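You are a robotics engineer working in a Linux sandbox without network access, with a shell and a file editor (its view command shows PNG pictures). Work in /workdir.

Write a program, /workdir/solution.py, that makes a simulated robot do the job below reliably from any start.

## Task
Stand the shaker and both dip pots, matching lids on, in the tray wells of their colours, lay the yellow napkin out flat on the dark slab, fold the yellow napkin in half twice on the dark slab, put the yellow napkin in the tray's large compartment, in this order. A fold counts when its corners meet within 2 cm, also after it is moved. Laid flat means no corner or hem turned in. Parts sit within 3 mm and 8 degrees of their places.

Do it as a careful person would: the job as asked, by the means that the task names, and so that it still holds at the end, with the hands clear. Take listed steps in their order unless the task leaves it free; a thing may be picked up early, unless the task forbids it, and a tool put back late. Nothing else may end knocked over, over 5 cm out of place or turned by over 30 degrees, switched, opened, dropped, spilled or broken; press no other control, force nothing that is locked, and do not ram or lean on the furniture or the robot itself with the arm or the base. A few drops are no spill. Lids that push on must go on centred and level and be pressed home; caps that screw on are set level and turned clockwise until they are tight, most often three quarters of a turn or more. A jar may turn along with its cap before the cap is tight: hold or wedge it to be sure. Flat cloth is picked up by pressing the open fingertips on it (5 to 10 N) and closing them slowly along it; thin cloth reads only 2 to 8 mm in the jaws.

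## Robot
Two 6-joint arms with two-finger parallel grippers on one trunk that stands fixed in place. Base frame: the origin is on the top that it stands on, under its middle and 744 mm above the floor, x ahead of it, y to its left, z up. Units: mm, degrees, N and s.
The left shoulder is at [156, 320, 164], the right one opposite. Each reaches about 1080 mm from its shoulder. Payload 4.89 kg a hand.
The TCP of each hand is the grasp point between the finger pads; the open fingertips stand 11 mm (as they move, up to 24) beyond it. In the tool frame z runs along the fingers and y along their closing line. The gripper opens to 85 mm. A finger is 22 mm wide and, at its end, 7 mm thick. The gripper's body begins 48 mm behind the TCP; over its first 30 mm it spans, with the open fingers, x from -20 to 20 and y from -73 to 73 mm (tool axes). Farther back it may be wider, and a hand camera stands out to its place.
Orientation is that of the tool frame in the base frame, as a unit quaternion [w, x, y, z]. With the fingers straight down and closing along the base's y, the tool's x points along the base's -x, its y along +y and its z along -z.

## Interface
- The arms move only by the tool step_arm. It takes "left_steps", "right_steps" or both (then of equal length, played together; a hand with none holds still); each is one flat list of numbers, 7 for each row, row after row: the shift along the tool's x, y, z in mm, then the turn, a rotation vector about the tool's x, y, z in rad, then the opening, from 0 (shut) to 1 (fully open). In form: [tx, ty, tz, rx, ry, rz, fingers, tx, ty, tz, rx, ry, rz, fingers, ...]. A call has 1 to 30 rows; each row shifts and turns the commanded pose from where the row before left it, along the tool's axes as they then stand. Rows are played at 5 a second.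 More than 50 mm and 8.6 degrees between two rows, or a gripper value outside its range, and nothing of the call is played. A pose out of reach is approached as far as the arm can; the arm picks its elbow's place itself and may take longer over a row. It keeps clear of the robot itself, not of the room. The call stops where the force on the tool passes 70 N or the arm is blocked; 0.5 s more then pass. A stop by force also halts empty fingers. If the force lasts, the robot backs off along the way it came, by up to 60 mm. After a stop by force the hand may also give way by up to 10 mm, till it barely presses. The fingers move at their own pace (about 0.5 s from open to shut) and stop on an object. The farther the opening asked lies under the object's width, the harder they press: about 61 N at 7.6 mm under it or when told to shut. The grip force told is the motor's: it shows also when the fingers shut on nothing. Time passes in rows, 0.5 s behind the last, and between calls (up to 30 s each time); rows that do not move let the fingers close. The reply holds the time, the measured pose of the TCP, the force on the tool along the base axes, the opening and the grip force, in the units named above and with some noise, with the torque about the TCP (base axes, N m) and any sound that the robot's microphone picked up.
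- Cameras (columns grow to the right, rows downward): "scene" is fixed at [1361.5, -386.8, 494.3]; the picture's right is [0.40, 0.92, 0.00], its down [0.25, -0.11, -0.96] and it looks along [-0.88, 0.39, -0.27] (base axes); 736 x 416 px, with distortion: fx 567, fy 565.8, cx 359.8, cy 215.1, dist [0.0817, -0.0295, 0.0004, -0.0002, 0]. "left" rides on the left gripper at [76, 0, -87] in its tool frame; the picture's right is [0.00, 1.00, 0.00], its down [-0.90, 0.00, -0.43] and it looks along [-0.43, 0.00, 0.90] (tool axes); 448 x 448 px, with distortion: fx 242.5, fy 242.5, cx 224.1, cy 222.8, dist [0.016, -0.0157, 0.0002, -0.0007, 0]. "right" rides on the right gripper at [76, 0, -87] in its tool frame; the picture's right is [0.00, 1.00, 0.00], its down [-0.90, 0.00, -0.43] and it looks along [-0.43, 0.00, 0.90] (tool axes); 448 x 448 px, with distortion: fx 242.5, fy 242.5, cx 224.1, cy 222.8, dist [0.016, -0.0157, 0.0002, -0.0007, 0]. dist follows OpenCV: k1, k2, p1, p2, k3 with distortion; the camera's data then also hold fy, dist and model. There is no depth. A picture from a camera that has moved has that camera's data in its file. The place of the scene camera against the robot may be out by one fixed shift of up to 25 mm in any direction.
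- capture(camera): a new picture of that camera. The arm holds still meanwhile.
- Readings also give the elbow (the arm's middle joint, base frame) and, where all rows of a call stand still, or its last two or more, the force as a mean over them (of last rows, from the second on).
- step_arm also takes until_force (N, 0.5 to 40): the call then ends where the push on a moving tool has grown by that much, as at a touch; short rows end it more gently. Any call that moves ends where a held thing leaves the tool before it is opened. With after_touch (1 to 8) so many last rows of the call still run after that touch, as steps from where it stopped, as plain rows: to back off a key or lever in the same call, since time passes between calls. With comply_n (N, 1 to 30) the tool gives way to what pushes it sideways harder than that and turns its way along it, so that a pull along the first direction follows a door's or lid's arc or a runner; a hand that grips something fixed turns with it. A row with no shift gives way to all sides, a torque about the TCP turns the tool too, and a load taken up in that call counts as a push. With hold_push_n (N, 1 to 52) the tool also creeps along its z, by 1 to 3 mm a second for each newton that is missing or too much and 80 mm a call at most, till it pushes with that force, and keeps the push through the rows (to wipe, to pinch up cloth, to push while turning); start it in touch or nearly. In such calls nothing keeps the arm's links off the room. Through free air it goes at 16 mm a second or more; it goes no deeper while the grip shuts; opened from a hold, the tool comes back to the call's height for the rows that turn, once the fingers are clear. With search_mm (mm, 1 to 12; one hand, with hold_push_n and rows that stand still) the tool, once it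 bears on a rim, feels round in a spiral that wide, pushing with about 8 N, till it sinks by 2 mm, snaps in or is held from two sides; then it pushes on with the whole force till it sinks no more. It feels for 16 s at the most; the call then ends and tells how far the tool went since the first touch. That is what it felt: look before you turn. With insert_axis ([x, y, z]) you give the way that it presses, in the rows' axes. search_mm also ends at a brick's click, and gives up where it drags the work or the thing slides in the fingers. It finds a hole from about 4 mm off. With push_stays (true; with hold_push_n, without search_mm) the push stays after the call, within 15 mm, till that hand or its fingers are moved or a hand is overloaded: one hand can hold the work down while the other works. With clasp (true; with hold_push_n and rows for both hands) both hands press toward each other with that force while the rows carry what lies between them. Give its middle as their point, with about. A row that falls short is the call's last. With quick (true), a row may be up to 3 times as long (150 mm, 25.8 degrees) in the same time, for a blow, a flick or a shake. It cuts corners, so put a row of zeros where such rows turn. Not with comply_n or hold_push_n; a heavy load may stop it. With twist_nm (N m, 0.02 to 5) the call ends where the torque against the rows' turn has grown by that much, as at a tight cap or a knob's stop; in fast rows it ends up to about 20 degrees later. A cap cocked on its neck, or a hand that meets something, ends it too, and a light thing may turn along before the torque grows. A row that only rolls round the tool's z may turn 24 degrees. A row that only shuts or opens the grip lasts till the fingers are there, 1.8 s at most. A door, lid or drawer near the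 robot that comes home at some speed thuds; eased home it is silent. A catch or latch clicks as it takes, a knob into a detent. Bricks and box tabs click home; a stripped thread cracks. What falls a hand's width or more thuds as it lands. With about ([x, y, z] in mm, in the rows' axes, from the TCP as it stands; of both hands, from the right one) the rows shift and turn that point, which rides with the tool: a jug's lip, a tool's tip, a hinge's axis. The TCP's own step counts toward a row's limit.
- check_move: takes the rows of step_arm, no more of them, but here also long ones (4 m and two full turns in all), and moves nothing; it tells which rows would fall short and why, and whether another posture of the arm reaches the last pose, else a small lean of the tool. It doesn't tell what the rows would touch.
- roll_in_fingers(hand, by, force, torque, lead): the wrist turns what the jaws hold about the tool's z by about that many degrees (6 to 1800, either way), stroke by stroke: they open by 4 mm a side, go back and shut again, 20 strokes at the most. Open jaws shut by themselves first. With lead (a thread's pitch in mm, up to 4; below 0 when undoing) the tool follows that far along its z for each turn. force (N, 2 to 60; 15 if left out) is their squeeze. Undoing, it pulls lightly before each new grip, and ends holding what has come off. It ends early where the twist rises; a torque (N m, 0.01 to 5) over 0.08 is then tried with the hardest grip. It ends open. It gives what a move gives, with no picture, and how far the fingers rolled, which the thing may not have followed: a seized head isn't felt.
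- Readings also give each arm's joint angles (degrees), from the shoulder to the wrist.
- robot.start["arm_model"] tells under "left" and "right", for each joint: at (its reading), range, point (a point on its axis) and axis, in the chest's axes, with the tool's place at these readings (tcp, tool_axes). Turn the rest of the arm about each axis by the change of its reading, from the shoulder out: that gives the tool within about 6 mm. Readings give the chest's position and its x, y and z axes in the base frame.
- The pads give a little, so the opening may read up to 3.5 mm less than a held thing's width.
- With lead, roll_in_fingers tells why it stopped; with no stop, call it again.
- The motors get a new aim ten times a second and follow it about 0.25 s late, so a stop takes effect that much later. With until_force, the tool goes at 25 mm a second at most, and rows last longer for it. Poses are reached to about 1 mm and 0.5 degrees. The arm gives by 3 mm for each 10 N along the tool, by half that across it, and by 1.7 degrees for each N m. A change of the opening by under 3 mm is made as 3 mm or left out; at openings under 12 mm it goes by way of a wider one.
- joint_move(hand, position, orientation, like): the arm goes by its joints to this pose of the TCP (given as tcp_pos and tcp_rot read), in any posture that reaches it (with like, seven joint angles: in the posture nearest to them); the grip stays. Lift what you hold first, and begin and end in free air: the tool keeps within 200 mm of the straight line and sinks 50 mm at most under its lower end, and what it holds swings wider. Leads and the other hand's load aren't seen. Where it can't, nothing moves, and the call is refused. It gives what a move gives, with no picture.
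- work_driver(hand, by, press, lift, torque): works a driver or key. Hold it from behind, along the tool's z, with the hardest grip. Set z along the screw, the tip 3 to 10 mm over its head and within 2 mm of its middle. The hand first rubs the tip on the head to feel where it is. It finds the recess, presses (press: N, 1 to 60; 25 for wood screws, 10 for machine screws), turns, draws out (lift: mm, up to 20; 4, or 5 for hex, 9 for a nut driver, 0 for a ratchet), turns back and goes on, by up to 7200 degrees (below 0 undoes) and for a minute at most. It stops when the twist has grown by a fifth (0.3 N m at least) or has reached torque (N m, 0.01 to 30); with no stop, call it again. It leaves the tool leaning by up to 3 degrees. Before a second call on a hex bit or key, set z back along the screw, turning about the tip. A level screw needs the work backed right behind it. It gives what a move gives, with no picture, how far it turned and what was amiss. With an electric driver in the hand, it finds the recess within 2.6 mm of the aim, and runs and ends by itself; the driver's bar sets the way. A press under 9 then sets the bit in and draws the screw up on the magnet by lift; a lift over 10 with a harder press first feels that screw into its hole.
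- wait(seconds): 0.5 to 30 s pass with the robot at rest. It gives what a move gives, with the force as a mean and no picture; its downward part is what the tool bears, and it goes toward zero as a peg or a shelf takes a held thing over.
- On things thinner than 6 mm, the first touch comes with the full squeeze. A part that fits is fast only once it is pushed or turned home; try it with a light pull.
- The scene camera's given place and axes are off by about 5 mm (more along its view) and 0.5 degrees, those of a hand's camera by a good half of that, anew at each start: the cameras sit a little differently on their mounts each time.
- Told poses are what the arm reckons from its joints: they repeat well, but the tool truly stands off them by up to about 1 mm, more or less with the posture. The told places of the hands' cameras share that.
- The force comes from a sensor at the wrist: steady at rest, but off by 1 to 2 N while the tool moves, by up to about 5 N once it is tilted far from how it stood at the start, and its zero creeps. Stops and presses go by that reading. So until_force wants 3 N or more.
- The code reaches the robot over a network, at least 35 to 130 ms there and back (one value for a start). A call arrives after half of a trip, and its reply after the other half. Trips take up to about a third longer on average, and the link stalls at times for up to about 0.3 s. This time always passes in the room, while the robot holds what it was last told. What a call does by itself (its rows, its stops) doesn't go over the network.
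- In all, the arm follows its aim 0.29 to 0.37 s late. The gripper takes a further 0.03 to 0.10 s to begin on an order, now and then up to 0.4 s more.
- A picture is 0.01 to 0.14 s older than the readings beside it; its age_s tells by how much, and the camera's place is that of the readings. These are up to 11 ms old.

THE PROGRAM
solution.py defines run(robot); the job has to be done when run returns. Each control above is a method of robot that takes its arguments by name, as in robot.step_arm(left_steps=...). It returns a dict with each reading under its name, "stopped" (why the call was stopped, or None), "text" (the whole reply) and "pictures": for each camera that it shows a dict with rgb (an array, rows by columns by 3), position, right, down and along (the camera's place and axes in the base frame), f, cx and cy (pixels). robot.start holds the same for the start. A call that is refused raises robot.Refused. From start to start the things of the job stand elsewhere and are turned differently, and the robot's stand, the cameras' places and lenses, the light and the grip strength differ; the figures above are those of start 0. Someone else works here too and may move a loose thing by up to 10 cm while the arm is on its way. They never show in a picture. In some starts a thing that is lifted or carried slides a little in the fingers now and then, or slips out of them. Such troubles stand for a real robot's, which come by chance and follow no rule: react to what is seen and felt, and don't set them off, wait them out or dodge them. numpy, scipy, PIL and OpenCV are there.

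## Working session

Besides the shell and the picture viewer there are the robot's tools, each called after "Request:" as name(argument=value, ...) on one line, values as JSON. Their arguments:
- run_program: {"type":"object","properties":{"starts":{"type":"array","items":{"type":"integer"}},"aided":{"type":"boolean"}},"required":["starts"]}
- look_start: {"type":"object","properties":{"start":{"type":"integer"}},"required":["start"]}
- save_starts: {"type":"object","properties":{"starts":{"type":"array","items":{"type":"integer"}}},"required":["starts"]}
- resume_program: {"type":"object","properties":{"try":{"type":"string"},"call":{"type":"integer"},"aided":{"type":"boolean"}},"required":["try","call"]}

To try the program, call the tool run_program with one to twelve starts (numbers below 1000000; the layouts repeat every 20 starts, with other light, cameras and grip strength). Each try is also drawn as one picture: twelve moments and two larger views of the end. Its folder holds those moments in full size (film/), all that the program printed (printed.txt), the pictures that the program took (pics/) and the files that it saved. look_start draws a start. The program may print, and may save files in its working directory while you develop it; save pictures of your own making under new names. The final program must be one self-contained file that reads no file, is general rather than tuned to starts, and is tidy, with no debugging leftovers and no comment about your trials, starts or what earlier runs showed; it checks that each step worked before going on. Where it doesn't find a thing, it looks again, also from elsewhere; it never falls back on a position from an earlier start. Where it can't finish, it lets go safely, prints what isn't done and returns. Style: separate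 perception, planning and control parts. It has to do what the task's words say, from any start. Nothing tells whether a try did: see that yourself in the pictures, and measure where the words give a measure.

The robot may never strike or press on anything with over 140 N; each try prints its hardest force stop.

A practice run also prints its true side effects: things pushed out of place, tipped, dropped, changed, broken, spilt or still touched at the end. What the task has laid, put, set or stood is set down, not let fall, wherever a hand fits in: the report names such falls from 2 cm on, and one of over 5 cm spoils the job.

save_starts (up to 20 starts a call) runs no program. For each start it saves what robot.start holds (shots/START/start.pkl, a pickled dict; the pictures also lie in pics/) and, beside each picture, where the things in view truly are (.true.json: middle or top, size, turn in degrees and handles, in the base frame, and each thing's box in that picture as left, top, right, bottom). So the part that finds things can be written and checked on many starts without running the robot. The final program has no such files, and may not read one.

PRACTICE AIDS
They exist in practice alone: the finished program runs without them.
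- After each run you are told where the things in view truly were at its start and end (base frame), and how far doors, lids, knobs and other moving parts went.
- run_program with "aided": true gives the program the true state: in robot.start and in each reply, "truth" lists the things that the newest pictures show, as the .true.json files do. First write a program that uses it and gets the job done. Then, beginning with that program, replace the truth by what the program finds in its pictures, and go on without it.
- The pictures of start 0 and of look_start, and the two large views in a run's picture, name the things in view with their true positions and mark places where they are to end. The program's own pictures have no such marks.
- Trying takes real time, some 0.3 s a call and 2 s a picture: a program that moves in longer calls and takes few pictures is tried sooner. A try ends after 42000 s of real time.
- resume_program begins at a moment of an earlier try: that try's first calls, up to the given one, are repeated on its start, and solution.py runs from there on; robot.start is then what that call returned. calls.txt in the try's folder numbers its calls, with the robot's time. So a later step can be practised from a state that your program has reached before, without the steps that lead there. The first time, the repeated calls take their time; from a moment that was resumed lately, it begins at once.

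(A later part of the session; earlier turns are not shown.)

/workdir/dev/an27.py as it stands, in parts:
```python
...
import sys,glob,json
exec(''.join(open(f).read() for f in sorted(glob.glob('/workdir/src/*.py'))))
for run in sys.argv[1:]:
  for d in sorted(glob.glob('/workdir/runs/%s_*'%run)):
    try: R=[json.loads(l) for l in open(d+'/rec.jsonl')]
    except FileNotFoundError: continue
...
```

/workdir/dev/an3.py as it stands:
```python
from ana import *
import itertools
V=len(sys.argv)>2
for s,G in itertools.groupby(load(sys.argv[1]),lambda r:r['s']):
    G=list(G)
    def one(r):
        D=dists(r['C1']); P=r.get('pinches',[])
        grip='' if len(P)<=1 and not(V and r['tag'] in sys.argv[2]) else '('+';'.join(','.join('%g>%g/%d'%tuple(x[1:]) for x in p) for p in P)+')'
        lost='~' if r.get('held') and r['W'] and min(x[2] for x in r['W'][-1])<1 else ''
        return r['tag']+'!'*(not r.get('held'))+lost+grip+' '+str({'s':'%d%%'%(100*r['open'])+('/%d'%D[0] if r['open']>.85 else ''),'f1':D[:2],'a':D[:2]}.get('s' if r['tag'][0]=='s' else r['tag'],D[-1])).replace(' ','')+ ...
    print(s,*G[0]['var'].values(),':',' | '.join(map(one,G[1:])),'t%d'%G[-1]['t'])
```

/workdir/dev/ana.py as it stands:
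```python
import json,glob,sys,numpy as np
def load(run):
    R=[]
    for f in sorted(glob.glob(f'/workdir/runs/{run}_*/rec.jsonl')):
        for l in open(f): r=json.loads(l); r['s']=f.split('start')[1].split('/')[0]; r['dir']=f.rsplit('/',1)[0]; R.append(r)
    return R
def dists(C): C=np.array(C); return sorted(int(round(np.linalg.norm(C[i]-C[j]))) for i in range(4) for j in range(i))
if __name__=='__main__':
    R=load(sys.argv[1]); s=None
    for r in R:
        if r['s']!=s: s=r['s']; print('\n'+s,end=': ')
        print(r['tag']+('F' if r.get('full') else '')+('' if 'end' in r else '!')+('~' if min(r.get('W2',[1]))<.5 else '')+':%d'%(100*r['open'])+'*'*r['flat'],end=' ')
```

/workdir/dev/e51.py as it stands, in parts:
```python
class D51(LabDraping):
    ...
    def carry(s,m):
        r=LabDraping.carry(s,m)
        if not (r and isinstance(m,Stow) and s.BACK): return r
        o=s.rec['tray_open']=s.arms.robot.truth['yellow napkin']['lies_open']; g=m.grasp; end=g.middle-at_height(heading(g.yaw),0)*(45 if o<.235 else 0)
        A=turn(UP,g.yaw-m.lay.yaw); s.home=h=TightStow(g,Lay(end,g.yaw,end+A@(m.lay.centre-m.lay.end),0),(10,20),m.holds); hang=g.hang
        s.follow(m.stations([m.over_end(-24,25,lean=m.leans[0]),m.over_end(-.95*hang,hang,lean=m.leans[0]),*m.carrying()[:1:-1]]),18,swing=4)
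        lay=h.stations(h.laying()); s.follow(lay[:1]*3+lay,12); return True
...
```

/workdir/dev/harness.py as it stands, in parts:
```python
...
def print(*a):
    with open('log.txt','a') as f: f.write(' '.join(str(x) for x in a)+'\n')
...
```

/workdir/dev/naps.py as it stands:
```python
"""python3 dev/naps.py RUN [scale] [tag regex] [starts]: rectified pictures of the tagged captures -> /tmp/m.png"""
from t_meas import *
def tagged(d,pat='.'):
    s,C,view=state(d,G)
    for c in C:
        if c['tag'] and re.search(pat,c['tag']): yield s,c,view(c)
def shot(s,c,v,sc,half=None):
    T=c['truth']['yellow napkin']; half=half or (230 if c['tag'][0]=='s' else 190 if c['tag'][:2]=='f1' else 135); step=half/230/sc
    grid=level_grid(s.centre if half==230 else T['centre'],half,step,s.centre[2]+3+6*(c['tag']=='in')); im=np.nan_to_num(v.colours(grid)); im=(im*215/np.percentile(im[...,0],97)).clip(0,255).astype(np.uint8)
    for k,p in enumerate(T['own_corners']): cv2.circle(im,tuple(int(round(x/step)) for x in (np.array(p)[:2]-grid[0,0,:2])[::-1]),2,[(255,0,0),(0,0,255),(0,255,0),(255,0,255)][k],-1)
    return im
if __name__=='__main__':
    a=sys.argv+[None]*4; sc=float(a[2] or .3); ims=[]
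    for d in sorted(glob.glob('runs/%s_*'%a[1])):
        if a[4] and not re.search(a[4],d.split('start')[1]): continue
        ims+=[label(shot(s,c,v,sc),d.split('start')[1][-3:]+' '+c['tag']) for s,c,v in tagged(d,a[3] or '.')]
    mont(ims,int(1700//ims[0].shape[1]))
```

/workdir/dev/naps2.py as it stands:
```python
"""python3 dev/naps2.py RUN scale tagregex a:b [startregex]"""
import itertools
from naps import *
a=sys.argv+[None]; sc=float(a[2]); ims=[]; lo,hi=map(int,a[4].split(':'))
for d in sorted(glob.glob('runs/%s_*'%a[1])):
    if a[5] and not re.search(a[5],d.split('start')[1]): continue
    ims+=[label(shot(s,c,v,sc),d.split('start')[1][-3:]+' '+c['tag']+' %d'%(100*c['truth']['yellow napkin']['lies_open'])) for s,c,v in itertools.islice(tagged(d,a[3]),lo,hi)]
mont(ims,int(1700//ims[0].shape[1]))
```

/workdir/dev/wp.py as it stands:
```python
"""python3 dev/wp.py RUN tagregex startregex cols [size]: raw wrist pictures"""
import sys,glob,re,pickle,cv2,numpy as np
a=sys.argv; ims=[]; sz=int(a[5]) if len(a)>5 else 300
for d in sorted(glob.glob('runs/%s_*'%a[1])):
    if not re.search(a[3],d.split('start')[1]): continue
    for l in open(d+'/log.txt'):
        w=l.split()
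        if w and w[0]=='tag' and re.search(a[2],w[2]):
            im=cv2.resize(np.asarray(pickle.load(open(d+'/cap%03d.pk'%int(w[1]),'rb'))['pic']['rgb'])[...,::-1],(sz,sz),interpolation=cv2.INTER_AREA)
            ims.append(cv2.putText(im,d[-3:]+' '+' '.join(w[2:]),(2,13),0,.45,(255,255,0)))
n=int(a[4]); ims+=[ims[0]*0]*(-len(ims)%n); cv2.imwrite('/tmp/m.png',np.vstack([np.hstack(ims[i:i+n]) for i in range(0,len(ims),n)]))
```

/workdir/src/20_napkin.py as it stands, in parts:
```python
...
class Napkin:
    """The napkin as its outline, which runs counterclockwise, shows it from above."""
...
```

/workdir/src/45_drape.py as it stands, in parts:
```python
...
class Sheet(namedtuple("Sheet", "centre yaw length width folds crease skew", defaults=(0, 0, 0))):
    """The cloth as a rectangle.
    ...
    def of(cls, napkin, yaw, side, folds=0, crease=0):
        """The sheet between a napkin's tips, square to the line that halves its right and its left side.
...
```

Request:
run_program(starts=[3363,3388,3419,3430,3453,3462,3485,3508,3529,3541,3576,3592], aided=true)

```text
start 3363: the program ran to its end; ended at 1139 s after 498 calls; force stops 0; side effects: none; picture: runs/044_start3363/film.png
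truly, at the start (base frame, mm): bamboo tasting tray middle [333.0, 426.0, 7.0], turned 80.0 degrees; salsa pot middle [157.0, -191.0, 18.0], turned -175.0 degrees; salsa pot lid middle [303.0, -176.0, 10.0], turned 78.0 degrees; guacamole pot middle [440.0, -232.0, 18.0], turned -1.0 degrees; guacamole pot lid middle [411.0, -432.0, 10.0], turned 34.0 degrees; pepper shaker middle [313.0, -323.0, 28.0], turned 124.0 degrees; yellow napkin middle [249.0, 75.0, 1.0], its own corners [[246.0, 177.0, -3.0], [375.0, 234.0, -4.0], [313.0, 133.0, -1.0], [217.0, -102.0, -3.0]], 44% lying open; dark slab top [300.0, 54.0, -4.0], turned -93.0 degrees; tray's large compartment top [380.0, 419.0, 2.0], turned 80.0 degrees
truly, at the end (base frame, mm): bamboo tasting tray middle [333.0, 426.0, 7.0], turned 80.0 degrees; salsa pot middle [157.0, -191.0, 18.0], turned -175.0 degrees; salsa pot lid middle [276.0, -190.0, 10.0], turned 84.0 degrees; guacamole pot middle [440.0, -232.0, 18.0], turned -1.0 degrees; guacamole pot lid middle [411.0, -432.0, 10.0], turned 34.0 degrees; pepper shaker middle [313.0, -323.0, 28.0], turned 124.0 degrees; yellow napkin middle [379.0, 413.0, 5.0], its own corners [[321.0, 511.0, 3.0], [316.0, 505.0, 3.0], [328.0, 502.0, 8.0], [348.0, 465.0, 3.0]], 26% lying open; dark slab top [300.0, 54.0, -4.0], turned -93.0 degrees; tray's large compartment top [380.0, 419.0, 2.0], turned 80.0 degrees

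start 3388: the program ran to its end; ended at 1255 s after 617 calls; force stops 0; side effects: none; picture: runs/044_start3388/film.png
truly, at the start (base frame, mm): bamboo tasting tray middle [325.0, 463.0, 6.0], turned 74.0 degrees; salsa pot middle [343.0, -161.0, 17.0], turned 150.0 degrees; salsa pot lid middle [449.0, -137.0, 9.0], turned -31.0 degrees; guacamole pot middle [418.0, -297.0, 17.0], turned -87.0 degrees; guacamole pot lid middle [231.0, -295.0, 9.0], turned 124.0 degrees; pepper shaker middle [242.0, -121.0, 26.0], turned -90.0 degrees; yellow napkin middle [215.0, 146.0, 1.0], its own corners [[201.0, 247.0, -3.0], [324.0, 317.0, -4.0], [272.0, 211.0, -2.0], [199.0, -32.0, -3.0]], 43% lying open; dark slab top [298.0, 112.0, -4.0], turned -92.0 degrees; tray's large compartment top [368.0, 451.0, 2.0], turned 74.0 degrees
truly, at the end (base frame, mm): bamboo tasting tray middle [325.0, 463.0, 6.0], turned 74.0 degrees; salsa pot middle [343.0, -161.0, 17.0], turned 150.0 degrees; salsa pot lid middle [439.0, -183.0, 9.0], turned -50.0 degrees; guacamole pot middle [418.0, -297.0, 17.0], turned -87.0 degrees; guacamole pot lid middle [231.0, -295.0, 9.0], turned 124.0 degrees; pepper shaker middle [242.0, -121.0, 26.0], turned -90.0 degrees; yellow napkin middle [406.0, 443.0, 7.0], its own corners [[378.0, 547.0, 5.0], [358.0, 534.0, 2.0], [369.0, 533.0, 8.0], [408.0, 543.0, 2.0]], 25% lying open; dark slab top [298.0, 112.0, -4.0], turned -92.0 degrees; tray's large compartment top [368.0, 451.0, 2.0], turned 74.0 degrees

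start 3419: the program ran to its end; ended at 1300 s after 664 calls; force stops 0; side effects: tt napkin on the floor; picture: runs/044_start3419/film.png
truly, at the start (base frame, mm): bamboo tasting tray middle [315.0, 385.0, 0.0], turned 7.0 degrees; salsa pot middle [20.0, -229.0, 10.0], turned -87.0 degrees; salsa pot lid middle [188.0, -298.0, 3.0], turned -177.0 degrees; guacamole pot middle [429.0, -447.0, 10.0], turned -31.0 degrees; guacamole pot lid middle [265.0, -375.0, 3.0], turned 15.0 degrees; pepper shaker middle [335.0, -255.0, 19.0], turned 108.0 degrees; yellow napkin middle [292.0, 9.0, -4.0], its own corners [[291.0, 112.0, -8.0], [421.0, 166.0, -9.0], [357.0, 67.0, -7.0], [250.0, -173.0, -8.0]], 43% lying open; dark slab top [306.0, -3.0, -10.0], turned -96.0 degrees; tray's large compartment top [321.0, 343.0, -4.0], turned 7.0 degrees
truly, at the end (base frame, mm): bamboo tasting tray middle [315.0, 385.0, 0.0], turned 7.0 degrees; salsa pot middle [20.0, -229.0, 10.0], turned -87.0 degrees; salsa pot lid middle [188.0, -298.0, 3.0], turned -177.0 degrees; guacamole pot middle [429.0, -447.0, 10.0], turned -31.0 degrees; guacamole pot lid middle [265.0, -375.0, 3.0], turned 15.0 degrees; pepper shaker middle [335.0, -255.0, 19.0], turned 108.0 degrees; dark slab top [306.0, -3.0, -10.0], turned -96.0 degrees; tray's large compartment top [321.0, 343.0, -4.0], turned 7.0 degrees

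start 3430: the program ran to its end; ended at 603 s after 295 calls; force stops 0; side effects: none; picture: runs/044_start3430/film.png
truly, at the start (base frame, mm): bamboo tasting tray middle [306.0, 363.0, 6.0], turned -110.0 degrees; salsa pot middle [396.0, -259.0, 17.0], turned 119.0 degrees; salsa pot lid middle [184.0, -294.0, 10.0], turned 80.0 degrees; guacamole pot middle [274.0, -501.0, 17.0], turned -17.0 degrees; guacamole pot lid middle [94.0, -301.0, 10.0], turned 21.0 degrees; pepper shaker middle [197.0, -217.0, 25.0], turned -144.0 degrees; yellow napkin middle [241.0, 12.0, 2.0], its own corners [[254.0, 113.0, -2.0], [391.0, 150.0, -3.0], [313.0, 59.0, 0.0], [179.0, -157.0, -2.0]], 43% lying open; dark slab top [268.0, 3.0, -3.0], turned -99.0 degrees; tray's large compartment top [266.0, 377.0, 3.0], turned -110.0 degrees
truly, at the end (base frame, mm): bamboo tasting tray middle [306.0, 363.0, 6.0], turned -110.0 degrees; salsa pot middle [396.0, -259.0, 17.0], turned 119.0 degrees; salsa pot lid middle [184.0, -294.0, 10.0], turned 80.0 degrees; guacamole pot middle [274.0, -501.0, 17.0], turned -17.0 degrees; guacamole pot lid middle [94.0, -301.0, 10.0], turned 21.0 degrees; pepper shaker middle [194.0, -220.0, 25.0], turned -142.0 degrees; yellow napkin middle [492.0, 84.0, -7.0], its own corners [[526.0, 13.0, -56.0], [502.0, 14.0, -67.0], [533.0, 12.0, -60.0], [471.0, 54.0, -1.0]], 22% lying open; dark slab top [268.0, 3.0, -3.0], turned -99.0 degrees; tray's large compartment top [266.0, 377.0, 3.0], turned -110.0 degrees

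start 3453: the program ran to its end; ended at 700 s after 344 calls; force stops 0; side effects: none; picture: runs/044_start3453/film.png
truly, at the start (base frame, mm): bamboo tasting tray middle [364.0, 396.0, 8.0], turned -101.0 degrees; salsa pot middle [449.0, -210.0, 19.0], turned -144.0 degrees; salsa pot lid middle [438.0, -312.0, 12.0], turned 104.0 degrees; guacamole pot middle [206.0, -325.0, 19.0], turned 92.0 degrees; guacamole pot lid middle [338.0, -356.0, 12.0], turned 180.0 degrees; pepper shaker middle [298.0, -211.0, 28.0], turned -28.0 degrees; yellow napkin middle [279.0, 48.0, 4.0], its own corners [[284.0, 149.0, 0.0], [417.0, 197.0, -1.0], [347.0, 100.0, 1.0], [229.0, -125.0, 0.0]], 43% lying open; dark slab top [303.0, 20.0, -1.0], turned -93.0 degrees; tray's large compartment top [321.0, 404.0, 4.0], turned -101.0 degrees
truly, at the end (base frame, mm): bamboo tasting tray middle [364.0, 396.0, 8.0], turned -101.0 degrees; salsa pot middle [449.0, -210.0, 19.0], turned -144.0 degrees; salsa pot lid middle [438.0, -312.0, 12.0], turned 104.0 degrees; guacamole pot middle [206.0, -325.0, 19.0], turned 92.0 degrees; guacamole pot lid middle [338.0, -356.0, 12.0], turned 180.0 degrees; pepper shaker middle [298.0, -211.0, 28.0], turned -28.0 degrees; yellow napkin middle [522.0, 114.0, -3.0], its own corners [[553.0, 89.0, -81.0], [519.0, 116.0, -54.0], [566.0, 79.0, -60.0], [561.0, 75.0, -68.0]], 18% lying open; dark slab top [303.0, 20.0, -1.0], turned -93.0 degrees; tray's large compartment top [321.0, 404.0, 4.0], turned -101.0 degrees

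start 3462: the program ran to its end; ended at 1221 s after 595 calls; force stops 0; side effects: none; picture: runs/044_start3462/film.png
truly, at the start (base frame, mm): bamboo tasting tray middle [295.0, 448.0, 7.0], turned 180.0 degrees; salsa pot middle [378.0, -238.0, 18.0], turned -100.0 degrees; salsa pot lid middle [160.0, -249.0, 11.0], turned -72.0 degrees; guacamole pot middle [115.0, -133.0, 18.0], turned -111.0 degrees; guacamole pot lid middle [216.0, -370.0, 11.0], turned 45.0 degrees; pepper shaker middle [18.0, -190.0, 26.0], turned 72.0 degrees; yellow napkin middle [248.0, 85.0, 4.0], its own corners [[270.0, 184.0, -1.0], [409.0, 209.0, -1.0], [324.0, 126.0, 1.0], [172.0, -79.0, -1.0]], 43% lying open; dark slab top [269.0, 64.0, -2.0], turned -101.0 degrees; tray's large compartment top [296.0, 490.0, 4.0], turned 180.0 degrees
truly, at the end (base frame, mm): bamboo tasting tray middle [295.0, 448.0, 7.0], turned 180.0 degrees; salsa pot middle [378.0, -238.0, 18.0], turned -100.0 degrees; salsa pot lid middle [160.0, -249.0, 11.0], turned -72.0 degrees; guacamole pot middle [115.0, -133.0, 18.0], turned -111.0 degrees; guacamole pot lid middle [216.0, -370.0, 11.0], turned 45.0 degrees; pepper shaker middle [18.0, -190.0, 26.0], turned 72.0 degrees; yellow napkin middle [323.0, 482.0, 8.0], its own corners [[269.0, 391.0, 4.0], [298.0, 454.0, 4.0], [307.0, 394.0, 14.0], [273.0, 391.0, 5.0]], 22% lying open; dark slab top [269.0, 64.0, -2.0], turned -101.0 degrees; tray's large compartment top [296.0, 490.0, 4.0], turned 180.0 degrees

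start 3485: the program ran to its end; ended at 1048 s after 497 calls; force stops 0; side effects: none; picture: runs/044_start3485/film.png
truly, at the start (base frame, mm): bamboo tasting tray middle [463.0, 421.0, 4.0], turned 165.0 degrees; salsa pot middle [7.0, -131.0, 16.0], turned -96.0 degrees; salsa pot lid middle [219.0, -428.0, 8.0], turned 159.0 degrees; guacamole pot middle [333.0, -335.0, 16.0], turned -44.0 degrees; guacamole pot lid middle [149.0, -209.0, 8.0], turned 102.0 degrees; pepper shaker middle [407.0, -252.0, 25.0], turned 47.0 degrees; yellow napkin middle [297.0, 36.0, -1.0], its own corners [[315.0, 137.0, -5.0], [452.0, 169.0, -6.0], [372.0, 81.0, -4.0], [227.0, -129.0, -5.0]], 43% lying open; dark slab top [318.0, 6.0, -6.0], turned -100.0 degrees; tray's large compartment top [475.0, 466.0, 0.0], turned 165.0 degrees
truly, at the end (base frame, mm): bamboo tasting tray middle [463.0, 421.0, 4.0], turned 165.0 degrees; salsa pot middle [7.0, -131.0, 16.0], turned -96.0 degrees; salsa pot lid middle [219.0, -428.0, 8.0], turned 159.0 degrees; guacamole pot middle [333.0, -335.0, 16.0], turned -44.0 degrees; guacamole pot lid middle [149.0, -209.0, 8.0], turned 102.0 degrees; pepper shaker middle [407.0, -252.0, 25.0], turned 47.0 degrees; yellow napkin middle [526.0, 137.0, 2.0], its own corners [[537.0, 94.0, -6.0], [579.0, 127.0, -27.0], [583.0, 149.0, -29.0], [547.0, 152.0, -5.0]], 23% lying open; dark slab top [318.0, 6.0, -6.0], turned -100.0 degrees; tray's large compartment top [475.0, 466.0, 0.0], turned 165.0 degrees

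start 3508: the program ran to its end; ended at 1075 s after 627 calls; force stops 0; side effects: tt napkin on the floor; picture: runs/044_start3508/film.png
truly, at the start (base frame, mm): bamboo tasting tray middle [325.0, 463.0, 6.0], turned 74.0 degrees; salsa pot middle [343.0, -161.0, 17.0], turned 150.0 degrees; salsa pot lid middle [449.0, -137.0, 9.0], turned -31.0 degrees; guacamole pot middle [418.0, -297.0, 17.0], turned -87.0 degrees; guacamole pot lid middle [231.0, -295.0, 9.0], turned 124.0 degrees; pepper shaker middle [242.0, -121.0, 26.0], turned -90.0 degrees; yellow napkin middle [215.0, 146.0, 1.0], its own corners [[201.0, 247.0, -3.0], [324.0, 317.0, -4.0], [272.0, 211.0, -2.0], [199.0, -32.0, -3.0]], 43% lying open; dark slab top [298.0, 112.0, -4.0], turned -92.0 degrees; tray's large compartment top [368.0, 451.0, 2.0], turned 74.0 degrees
truly, at the end (base frame, mm): bamboo tasting tray middle [325.0, 463.0, 6.0], turned 74.0 degrees; salsa pot middle [343.0, -161.0, 17.0], turned 150.0 degrees; salsa pot lid middle [449.0, -137.0, 9.0], turned -31.0 degrees; guacamole pot middle [418.0, -297.0, 17.0], turned -87.0 degrees; guacamole pot lid middle [231.0, -295.0, 9.0], turned 124.0 degrees; pepper shaker middle [242.0, -121.0, 26.0], turned -90.0 degrees; dark slab top [298.0, 112.0, -4.0], turned -92.0 degrees; tray's large compartment top [368.0, 451.0, 2.0], turned 74.0 degrees

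start 3529: the program ran to its end; ended at 1300 s after 637 calls; force stops 0; side effects: none; picture: runs/044_start3529/film.png
truly, at the start (base frame, mm): bamboo tasting tray middle [323.0, 432.0, 1.0], turned -102.0 degrees; salsa pot middle [409.0, -265.0, 12.0], turned -143.0 degrees; salsa pot lid middle [322.0, -407.0, 4.0], turned 134.0 degrees; guacamole pot middle [431.0, -389.0, 12.0], turned 157.0 degrees; guacamole pot lid middle [156.0, -314.0, 4.0], turned 41.0 degrees; pepper shaker middle [313.0, -288.0, 21.0], turned 127.0 degrees; yellow napkin middle [323.0, 13.0, -4.0], its own corners [[328.0, 116.0, -9.0], [461.0, 163.0, -9.0], [391.0, 68.0, -7.0], [277.0, -161.0, -8.0]], 43% lying open; dark slab top [313.0, 25.0, -10.0], turned -96.0 degrees; tray's large compartment top [278.0, 441.0, -3.0], turned -102.0 degrees
truly, at the end (base frame, mm): bamboo tasting tray middle [323.0, 432.0, 1.0], turned -102.0 degrees; salsa pot middle [409.0, -265.0, 12.0], turned -143.0 degrees; salsa pot lid middle [322.0, -407.0, 4.0], turned 134.0 degrees; guacamole pot middle [431.0, -389.0, 12.0], turned 157.0 degrees; guacamole pot lid middle [156.0, -314.0, 4.0], turned 41.0 degrees; pepper shaker middle [313.0, -288.0, 21.0], turned 127.0 degrees; yellow napkin middle [311.0, 434.0, 0.0], its own corners [[224.0, 363.0, -3.0], [238.0, 367.0, 10.0], [223.0, 372.0, -1.0], [222.0, 371.0, -2.0]], 25% lying open; dark slab top [313.0, 25.0, -10.0], turned -96.0 degrees; tray's large compartment top [278.0, 441.0, -3.0], turned -102.0 degrees

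start 3541: the program ran to its end; ended at 1416 s after 666 calls; force stops 0; side effects: none; picture: runs/044_start3541/film.png
truly, at the start (base frame, mm): bamboo tasting tray middle [312.0, 471.0, 7.0], turned -170.0 degrees; salsa pot middle [359.0, -258.0, 18.0], turned -30.0 degrees; salsa pot lid middle [431.0, -149.0, 10.0], turned -138.0 degrees; guacamole pot middle [449.0, -337.0, 18.0], turned 132.0 degrees; guacamole pot lid middle [229.0, -128.0, 10.0], turned 9.0 degrees; pepper shaker middle [187.0, -247.0, 27.0], turned 53.0 degrees; yellow napkin middle [213.0, 129.0, 2.0], its own corners [[220.0, 231.0, -2.0], [353.0, 276.0, -3.0], [281.0, 181.0, 0.0], [160.0, -44.0, -3.0]], 43% lying open; dark slab top [284.0, 98.0, -3.0], turned -92.0 degrees; tray's large compartment top [304.0, 514.0, 3.0], turned -170.0 degrees
truly, at the end (base frame, mm): bamboo tasting tray middle [312.0, 471.0, 7.0], turned -170.0 degrees; salsa pot middle [359.0, -258.0, 18.0], turned -30.0 degrees; salsa pot lid middle [427.0, -173.0, 10.0], turned -138.0 degrees; guacamole pot middle [449.0, -337.0, 18.0], turned 132.0 degrees; guacamole pot lid middle [229.0, -128.0, 10.0], turned 9.0 degrees; pepper shaker middle [187.0, -247.0, 27.0], turned 53.0 degrees; yellow napkin middle [274.0, 498.0, 7.0], its own corners [[342.0, 419.0, 6.0], [348.0, 421.0, 12.0], [348.0, 422.0, 13.0], [345.0, 427.0, 15.0]], 24% lying open; dark slab top [284.0, 98.0, -3.0], turned -92.0 degrees; tray's large compartment top [304.0, 514.0, 3.0], turned -170.0 degrees

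start 3576: the program ran to its end; ended at 1222 s after 551 calls; force stops 0; side effects: none; picture: runs/044_start3576/film.png
truly, at the start (base frame, mm): bamboo tasting tray middle [216.0, 193.0, 7.0], turned -89.0 degrees; salsa pot middle [224.0, -494.0, 19.0], turned 10.0 degrees; salsa pot lid middle [-4.0, -259.0, 11.0], turned 55.0 degrees; guacamole pot middle [274.0, -637.0, 19.0], turned -171.0 degrees; guacamole pot lid middle [379.0, -445.0, 11.0], turned -37.0 degrees; pepper shaker middle [208.0, -389.0, 28.0], turned -48.0 degrees; yellow napkin middle [255.0, -134.0, 2.0], its own corners [[266.0, -33.0, -2.0], [401.0, 8.0, -3.0], [326.0, -85.0, -1.0], [198.0, -305.0, -2.0]], 43% lying open; dark slab top [261.0, -138.0, -3.0], turned -93.0 degrees; tray's large compartment top [169.0, 193.0, 3.0], turned -89.0 degrees; wooden rolling pin middle [-54.0, -961.0, 177.0], turned -85.0 degrees
truly, at the end (base frame, mm): bamboo tasting tray middle [216.0, 193.0, 7.0], turned -89.0 degrees; salsa pot middle [224.0, -494.0, 19.0], turned 10.0 degrees; salsa pot lid middle [-4.0, -259.0, 11.0], turned 55.0 degrees; guacamole pot middle [274.0, -637.0, 19.0], turned -171.0 degrees; guacamole pot lid middle [379.0, -445.0, 11.0], turned -37.0 degrees; pepper shaker middle [208.0, -389.0, 28.0], turned -48.0 degrees; yellow napkin middle [167.0, 209.0, 11.0], its own corners [[251.0, 275.0, 21.0], [227.0, 290.0, 4.0], [236.0, 249.0, 3.0], [245.0, 267.0, 25.0]], 25% lying open; dark slab top [261.0, -138.0, -3.0], turned -93.0 degrees; tray's large compartment top [169.0, 193.0, 3.0], turned -89.0 degrees

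start 3592: the program ran to its end; ended at 1046 s after 538 calls; force stops 0; side effects: none; picture: runs/044_start3592/film.png
truly, at the start (base frame, mm): bamboo tasting tray middle [336.0, 546.0, 2.0], turned -148.0 degrees; salsa pot middle [465.0, -173.0, 13.0], turned 68.0 degrees; salsa pot lid middle [124.0, -119.0, 6.0], turned 42.0 degrees; guacamole pot middle [268.0, -163.0, 13.0], turned -88.0 degrees; guacamole pot lid middle [370.0, -119.0, 6.0], turned 81.0 degrees; pepper shaker middle [114.0, -239.0, 22.0], turned 132.0 degrees; yellow napkin middle [297.0, 162.0, -2.0], its own corners [[301.0, 264.0, -6.0], [434.0, 312.0, -7.0], [365.0, 216.0, -5.0], [252.0, -12.0, -6.0]], 44% lying open; dark slab top [312.0, 144.0, -8.0], turned -92.0 degrees; tray's large compartment top [312.0, 583.0, -2.0], turned -148.0 degrees
truly, at the end (base frame, mm): bamboo tasting tray middle [336.0, 546.0, 2.0], turned -148.0 degrees; salsa pot middle [465.0, -173.0, 13.0], turned 68.0 degrees; salsa pot lid middle [124.0, -119.0, 6.0], turned 42.0 degrees; guacamole pot middle [268.0, -163.0, 13.0], turned -88.0 degrees; guacamole pot lid middle [369.0, -119.0, 6.0], turned 81.0 degrees; pepper shaker middle [114.0, -239.0, 22.0], turned 132.0 degrees; yellow napkin middle [456.0, -79.0, -2.0], its own corners [[550.0, -32.0, -7.0], [541.0, -30.0, -6.0], [543.0, -30.0, -5.0], [542.0, -39.0, -4.0]], 20% lying open; dark slab top [312.0, 144.0, -8.0], turned -92.0 degrees; tray's large compartment top [312.0, 583.0, -2.0], turned -148.0 degrees
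```

```bash
cd /workdir; cat > dev/an29.py <<'EOF'
import sys,glob,json
exec(''.join(open(f).read() for f in sorted(glob.glob('/workdir/src/*.py'))))
mx=lambda C:max(np.linalg.norm(np.subtract(p,q)) for p in C for q in C)
for d in sorted(glob.glob('/workdir/runs/%s_*'%sys.argv[1])):
    R=[json.loads(l) for l in open(d+'/rec.jsonl')]; o=[]
    for b in R:
        w=Sheet.of(Napkin(np.array(b['outline'])),b['creases'][0]+180,b['side'],2,1).width if len(b['creases'])==2 else -1
        v=b['var']
        if b['tag']=='in': o.append('\n    %s%d/%d %s o%d w%d D%s j%d'%('FS'[v['slow']],v['inset'],100*v['peel'],'+-'[b['grasp']['lean']<0]+'!'*(not b.get('held')),100*b.get('tray_open',0)+.5,w,'>'.join('%d'%mx(b[k]) for k in('C0','Ch','Cd','C1') if k in b),b['judged']) if 'grasp' in b else 'in?')
        elif b['tag'] in('b','f2'): o.append('%s%s w%d D%d'%(b['tag'],'*'*(b['grasp']['opening']==10),w,mx(b['C1'])))
        else: o.append(b['tag'])
    print(d[-4:],*o)
EOF
python3 dev/an29.py 044
```

```text
3363 s s sl sh sm f1 a f2 w159 D11 b w158 D12 
    S56/65 + o24 w153 D12>13>12>15 j3 
    S72/65 + o24 w155 D15>79>20>22 j3 
    F56/95 + o24 w153 D22>16>16>28 j3 
    F56/65 + o24 w154 D28>53>42>34 j3 
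    F72/65 + o24 w150 D34>84>40>37 j3 
    F72/95 + o24 w148 D37>42>22>53 j3 b* w147 D54 
    S72/95 + o22 w150 D54>64>55>58 j3 b w153 D53 
    S56/95 + o0 w154 D53>51>52>53 j4
3388 s sl s sl sh sm f1 a f2 w156 D7 b w154 D7 
    S56/65 + o23 w132 D7>13>15>19 j3 b* w141 D19 b* w141 D19 b w140 D23 
    F56/65 + o23 w128 D23>25>25>30 j3 b* w129 D26 b* w134 D27 b w144 D32 
    S56/95 + o24 w155 D32>29>28>39 j3 
    F56/95 + o22 w139 D39>42>41>55 j3 b* w142 D53 b* w142 D54 b w140 D60 
    S72/95 + o0 w119 D60>60>53>51 j3 b* w129 D50
3419 s s sl sh sm f1 a f2 w157 D16 b w150 D18 
    F56/65 + o24 w155 D18>28>28>18 j3 
    F56/95 + o24 w153 D18>42>45>31 j3 
    S56/65 + o23 w151 D31>53>53>28 j3 b w155 D12 b w157 D17 
    S72/95 + o25 w154 D17>61>27>17 j3 
    F72/95 + o24 w149 D17>37>27>26 j3
3430 s s sl sh sm f1 a f2 w160 D109 b w142 D103 
    F56/65 + o24 w135 D103>124>109>110 j3 b* w-1 D95
3453 s s sl sh sm f1 a f2 w162 D17 b w159 D21 
    S56/65 + o25 w154 D21>37>30>29 j3 
    F72/95 + o25 w120 D29>82>42>58 j3 b* w129 D63 b* w-1 D60
3462 s s sl sh sm f1 a f2 w160 D13 b w157 D16 
    F56/95 + o24 w156 D16>28>22>24 j3 
    S72/65 + o24 w156 D24>86>67>66 j3 
    F56/65 + o21 w139 D66>69>66>70 j3 b* w141 D70 b* w143 D71 b w138 D67 
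    F72/65 + o21 w146 D67>73>71>69 j3 b* w145 D69 b* w146 D70 b w143 D68 
    S72/95 + o21 w131 D68>71>66>69 j3 b* w131 D70 b* w124 D70 b w120 D65 
    S56/65 + o0 w125 D65>71>68>69 j3 b* w128 D69
3485 s s sl sh sl sh sm f1 a f2 w160 D9 b w158 D15 
    S72/95 + o24 w152 D15>32>18>12 j3 
    F56/95 + o24 w137 D12>27>34>18 j3 b* w150 D12 
    S56/95 + o20 w112 D12>220>151>114 j3 b* w126 D116 b w105 D116 
    F72/95 + o28 w151 D116>216>237>169 j3 
    F72/65 + o26 w144 D169>179>151>68 j3 b* w-1 D75
3508 s sl s sl sh sm f1 a f2 w-1 D9 st sl sh
3529 s s sl sh sl sh sm f1 a f2 w159 D12 b w158 D18 
    S72/65 + o25 w149 D18>23>18>15 j3 b* w152 D23 
    F56/95 + o22 w130 D23>37>34>22 j3 b* w139 D20 b* w139 D18 b w135 D19 
    F56/65 + o22 w129 D19>19>27>19 j3 b* w137 D19 b* w139 D20 b w137 D29 
    S56/65 + o22 w129 D29>21>28>19 j3 b* w138 D20 b* w139 D19 b w139 D33 
    S72/95 + o0 w130 D33>35>36>18 j3 b* w139 D20
3541 s s sl sh sm f1 a f2 w160 D8 b w158 D7 
    F72/95 + o25 w152 D7>76>21>14 j3 
    F72/65 + o24 w148 D14>10>9>15 j3 
    S56/65 + o24 w136 D15>20>24>42 j3 b* w144 D44 b* w151 D40 
    F56/65 + o23 w149 D40>23>27>13 j3 b w153 D17 
    S72/65 + o24 w150 D17>66>14>20 j3 
    S72/95 + o24 w147 D20>34>13>23 j3 b* w147 D25 
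    S56/95 + o22 w139 D25>46>42>16 j3 b* w144 D14 b* w145 D14 b w144 D27 
    F56/95 + o0 w139 D27>41>38>17 j3 b* w142 D15 b* w143 D12
3576 s s sl sh sm f1 a f2 w160 D6 b w162 D7 
    S56/95 + o25 w157 D7>22>9>11 j3 
    F56/65 + o24 w156 D11>25>12>25 j3 
    F72/95 + o24 w153 D25>70>58>35 j3 
    F56/95 + o24 w152 D35>41>35>44 j3 
    S72/95 + o24 w165 D44>55>42>44 j3 b w156 D34 b w156 D31 b w158 D33 b w165 D32 
    S72/65 + o25 w160 D32>55>45>38 j3 
    F72/65 + o25 w167 D38>51>44>48 j3 
    S56/65 + o0 w153 D48>45>48>41 j4
3592 s s sl sh sm f1 a f2 w157 D6 b w156 D11 
    F72/95 + o25 w150 D11>58>22>10 j3 
    S56/65 + o20 w122 D10>18>14>5 j3 b* w124 D5 b* w125 D7 b w126 D8 
    F56/65 + o19 w122 D8>13>16>31 j3 b* w123 D10 b* w121 D9 b w126 D11 
    S72/65 + o19 w126 D11>16>13>42 j3 b* w126 D10 b* w-1 D11
```

```bash
cd /workdir; cd dev; python3 an3.py 044 | cut -c1-260; cd ..; python3 dev/an23.py 044; python3 dev/naps2.py 044 0.55 '.' 5:13 '3430|3508'
```

```text
3363 : s 67%=0 | sl 65%=0 | sh 98%/314=1 | sm 97%/312=1 | f1 [9,11]=2 | a [10,13]=2 | f2 11=3 | b 12=3 | in 16=3 | in 23=3 | in 29=3 | in 34=3 | in 37=3 | in 54=3 | b 54=3 | in 59=3 | b 53=3 | in 53=4 t1138
3388 : sl 43%=0 | s 65%=0 | sl 65%=0 | sh 98%/314=1 | sm 97%/311=1 | f1 [7,9]=2 | a [8,12]=2 | f2 7=3 | b 8=3 | in 19=3 | b 19=3 | b 20=3 | b 24=3 | in 31=3 | b 27=3 | b 27=3 | b 33=3 | in 39=3 | in 56=3 | b 54=3 | b 55=3 | b 60=3 | in 52=3 | b 51=4 t1254
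3419 : s 70%=0 | sl 71%=0 | sh 98%/317=1 | sm 99%/316=1 | f1 [6,9]=2 | a [7,13]=2 | f2 17=3 | b 18=3 | in 18=3 | in 32=3 | in 28=3 | b 13=3 | b 18=3 | in 17=3 | in 27=3 t924
3430 : s 69%=0 | sl 70%=0 | sh 98%/319=1 | sm 97%/318=1 | f1 [14,28]=2 | a [14,32]=2 | f2 109=3 | b 104=3 | in 111=3 | b 95=0 t603
3453 : s 65%=0 | sl 65%=0 | sh 98%/312=1 | sm 98%/320=1 | f1 [2,9]=2 | a [3,10]=2 | f2 18=3 | b 21=3 | in 29=3 | in 59=3 | b 63=3 | b 60=0 t699
3462 : s 67%=0 | sl 65%=0 | sh 98%/318=1 | sm 98%/321=1 | f1 [4,6]=2 | a [3,6]=2 | f2 13=3 | b 16=3 | in 24=3 | in 66=3 | in 71=3 | b 71=3 | b 71=3 | b 67=3 | in 69=3 | b 70=3 | b 70=3 | b 68=3 | in 69=3 | b 71=3 | b 70=3 | b 66=3 | in 70=3 | b 69=4 t1220
3485 : s 65%=0 | sl 66%=0 | sh 93%/289=0 | sl 94%/289=0 | sh 98%/306=1 | sm 96%/306=1 | f1 [6,12]=2 | a [9,12]=2 | f2 10=3 | b 15=3 | in 12=3 | in 18=3 | b 12=3 | in 114=3 | b 116=3 | b 116=3 | in 169=3 | in 69=3 | b 75=0 t1047
3508 : sl 43%=0 | s 65%=0 | sl 65%=0 | sh 95%/312=1 | sm 96%/312=1 | f1 [6,9]=2 | a [8,12]=2 | f2 9=0 | st(0>0/40;2>2/10) 56%=0 | sl 51%=0 | sh! 47%=0 t613
3529 : s 66%=0 | sl 66%=0 | sh 95%/294=0 | sl 94%/292=0 | sh 99%/312=1 | sm 97%/312=1 | f1 [3,11]=2 | a [3,19]=2 | f2 13=3 | b 18=3 | in 15=3 | b 24=3 | in 22=3 | b 21=3 | b 18=3 | b 19=3 | in 20=3 | b 20=3 | b 20=3 | b 29=3 | in 20=3 | b 20=3 | b 20=3 | b 33=
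3541 : s 61%=0 | sl 61%=0 | sh 96%/313=1 | sm 96%/311=1 | f1 [5,6]=2 | a [7,9]=2 | f2 9=3 | b 7=3 | in 14=3 | in 15=3 | in 43=3 | b 44=3 | b 40=3 | in 13=3 | b 17=3 | in 20=3 | in 24=3 | b 26=3 | in 16=3 | b 14=3 | b 14=3 | b 28=3 | in 17=3 | b 15=3 | b 12=4 t
3576 : s 67%=0 | sl 68%=0 | sh 97%/316=1 | sm 94%/316=1 | f1 [8,8]=2 | a [7,8]=2 | f2 6=3 | b 7=3 | in 11=3 | in 26=3 | in 36=3 | in 44=3 | in 45=3 | b 35=3 | b 32=3 | b 34=3 | b 33=3 | in 38=3 | in 49=3 | in 42=4 t1222
3592 : s 70%=0 | sl 69%=0 | sh 97%/314=1 | sm 96%/316=1 | f1 [4,9]=2 | a [8,9]=2 | f2 6=3 | b 12=3 | in 10=3 | in 5=3 | b 6=3 | b 7=3 | b 8=3 | in 32=3 | b 10=3 | b 10=3 | b 12=3 | in 42=3 | b 10=3 | b 11=0 t1046
044 3363 2 -55 [0, 40]   02 pre  -5   8   4  -2 | base   4  -1 |  -5,  9, 2    1,  1, 2   -3,  1, 6  max 11 b12 in16
044 3388 2 -55 [-10, 0]  21 pre  -5   5   3   2 | base   0  -1 |  -4,  5, 1   -2,  0, 2   -2,  5, 2  max  7 b8 in19
044 3419 2 -55 [0, 10]   11 pre   0  -6   3   1 | base   5   0 |   3, -5, 0   -6,  4, 1   -7,  6, 4  max 16 b18 in18
044 3430 2 -55 [-10, 0]  11 pre -12  -2  10  29 | base  -1   1 | -12, -3, 4  -37,-102, 2  -12,  2, 5  max 109 b104 in111
044 3453 2 -55 [0, 25]   20 pre   0  -3   6   0 | base   0   0 |   0, -3, 1    3, -4, 2    3,-16, 5  max 17 b21 in29
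044 3462 2 -55 [-20, -10] 11 pre   0   2   3  -3 | base   2   0 |   0,  2, 0    2,  1, 3  -10,  0, 3  max 13 b16 in24
044 3485 2 -55 [-10, 0]  21 pre  -8  -4   3   5 | base   0   0 |  -6, -3, 5    0, -6, 6   -1,  2, 9  max  9 b15 in12
044 3508 2 -55 [0, 40]   11 pre  -6   2  -3  -2 | base   2   0 |  -6,  2, 1    0,  2, 1   -4,  4, 7  max  9
044 3529 2 -55 [-10, 0]  11 pre  -1  -2   9  -3 | base   2   0 |  -1, -3, 1   -1, -2, 1   -5, -2,11  max 12 b18 in15
044 3541 2 -55 [0, 40]   11 pre   0   2   0   2 | base   3  -1 |   3,  1, 1    2,  4, 2    2,  7, 3  max  8 b7 in14
044 3576 2 -55 [-20, -10] 12 pre  -1   1  -5  -1 | base  -4   2 |   0,  1, 2    3,  1, 3    4,  1, 4  max  6 b7 in11
044 3592 2 -55 [0, 10]   21 pre   0  -1   1   4 | base   2   0 |   0,  0, 1    0,  0, 2    0,  4, 2  max  6 b12 in10
2 11 [ 2.  -1.8  0.7  0.3  0.4 -2.4  1.3 10.8] [0.  3.5 4.2 2.9 3.4 4.5 6.4 3.8]
```

View /tmp/m.png

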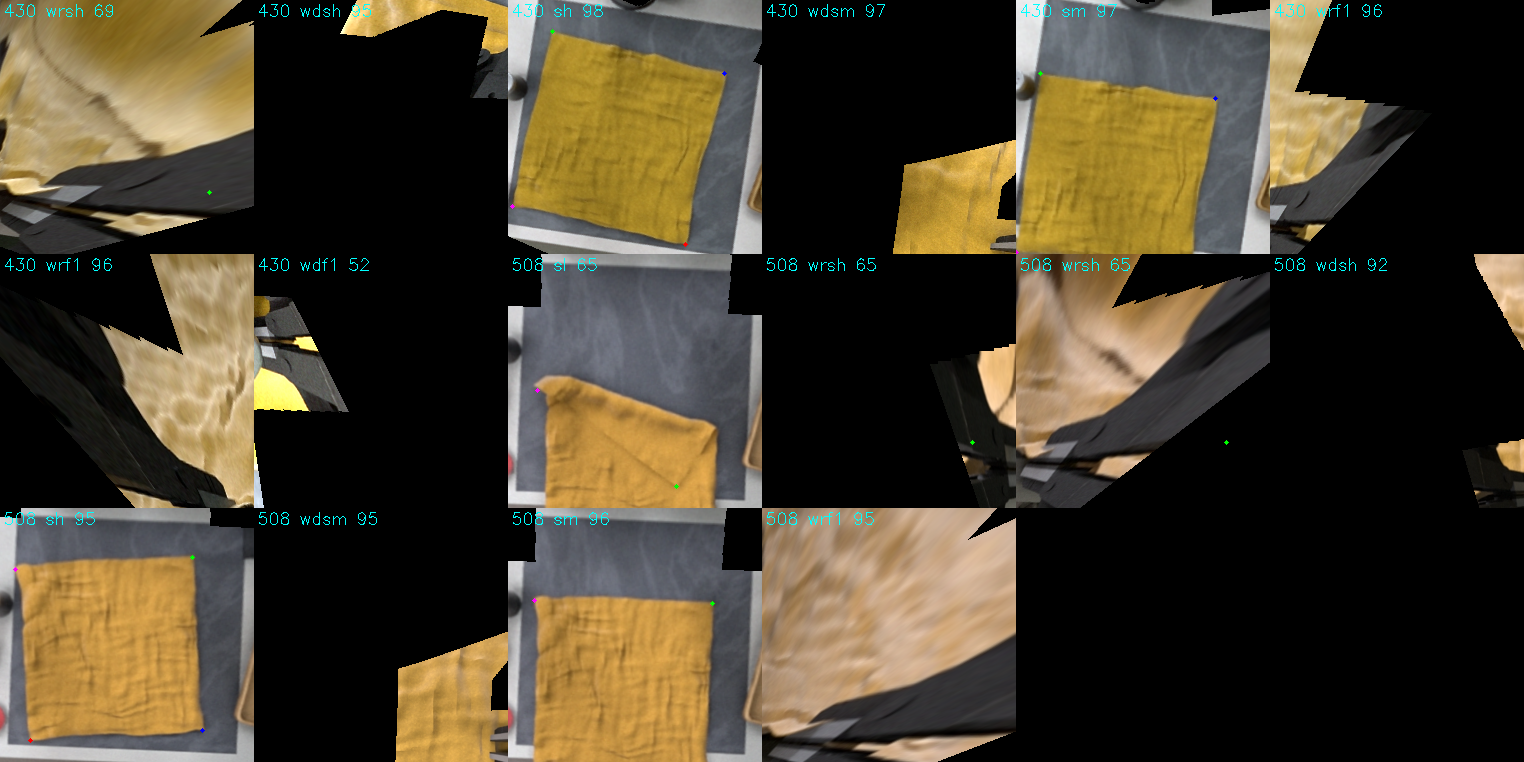

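```bash
cd /workdir; python3 dev/naps2.py 044 0.7 '^(f1|a|f2|st|sl|sh)$' 2:12 '3430|3508'; cp /tmp/m.png /tmp/m1.png; python3 dev/wp.py 044 'w[rd](f1|f2)' '3430' 6 270; grep -vE "^  #.*(cap|wait)" runs/044_start3508/log.txt | grep -nE "^>|Trouble|check" | tail -22 | cut -c1-160
```

```text
205:> st open 0.57 top 37 D [124, 247, 251, 296] vis [8, 494, 351, 314] [44, 59, 20, 36] 240
223:> sl open 0.51 top 148 D [125, 235, 249, 276] vis [233, 416, 98, 336] [73, 25, 16, 3] 219
238:> sh open 0.47 top 185 D [141, 245, 251, 286] vis [174, 286, 187, 364] [46, 7, 23, 5] 206
294:Trouble: the napkin isn't to be seen.
302:Trouble: the napkin isn't to be seen.
311:Trouble: the napkin isn't to be seen.
320:Trouble: the napkin isn't to be seen.
329:Trouble: the napkin isn't to be seen.
338:Trouble: the napkin isn't to be seen.
347:Trouble: the napkin isn't to be seen.
356:Trouble: the napkin isn't to be seen.
365:Trouble: the napkin isn't to be seen.
375:Trouble: the napkin isn't to be seen.
384:Trouble: the napkin isn't to be seen.
392:Trouble: the napkin isn't to be seen.
400:Trouble: the napkin isn't to be seen.
409:Trouble: the napkin isn't to be seen.
418:Trouble: the napkin isn't to be seen.
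427:Trouble: the napkin isn't to be seen.
437:Trouble: the napkin isn't to be seen.
446:Trouble: the napkin isn't to be seen.
456:Trouble: the napkin isn't to be seen.
```

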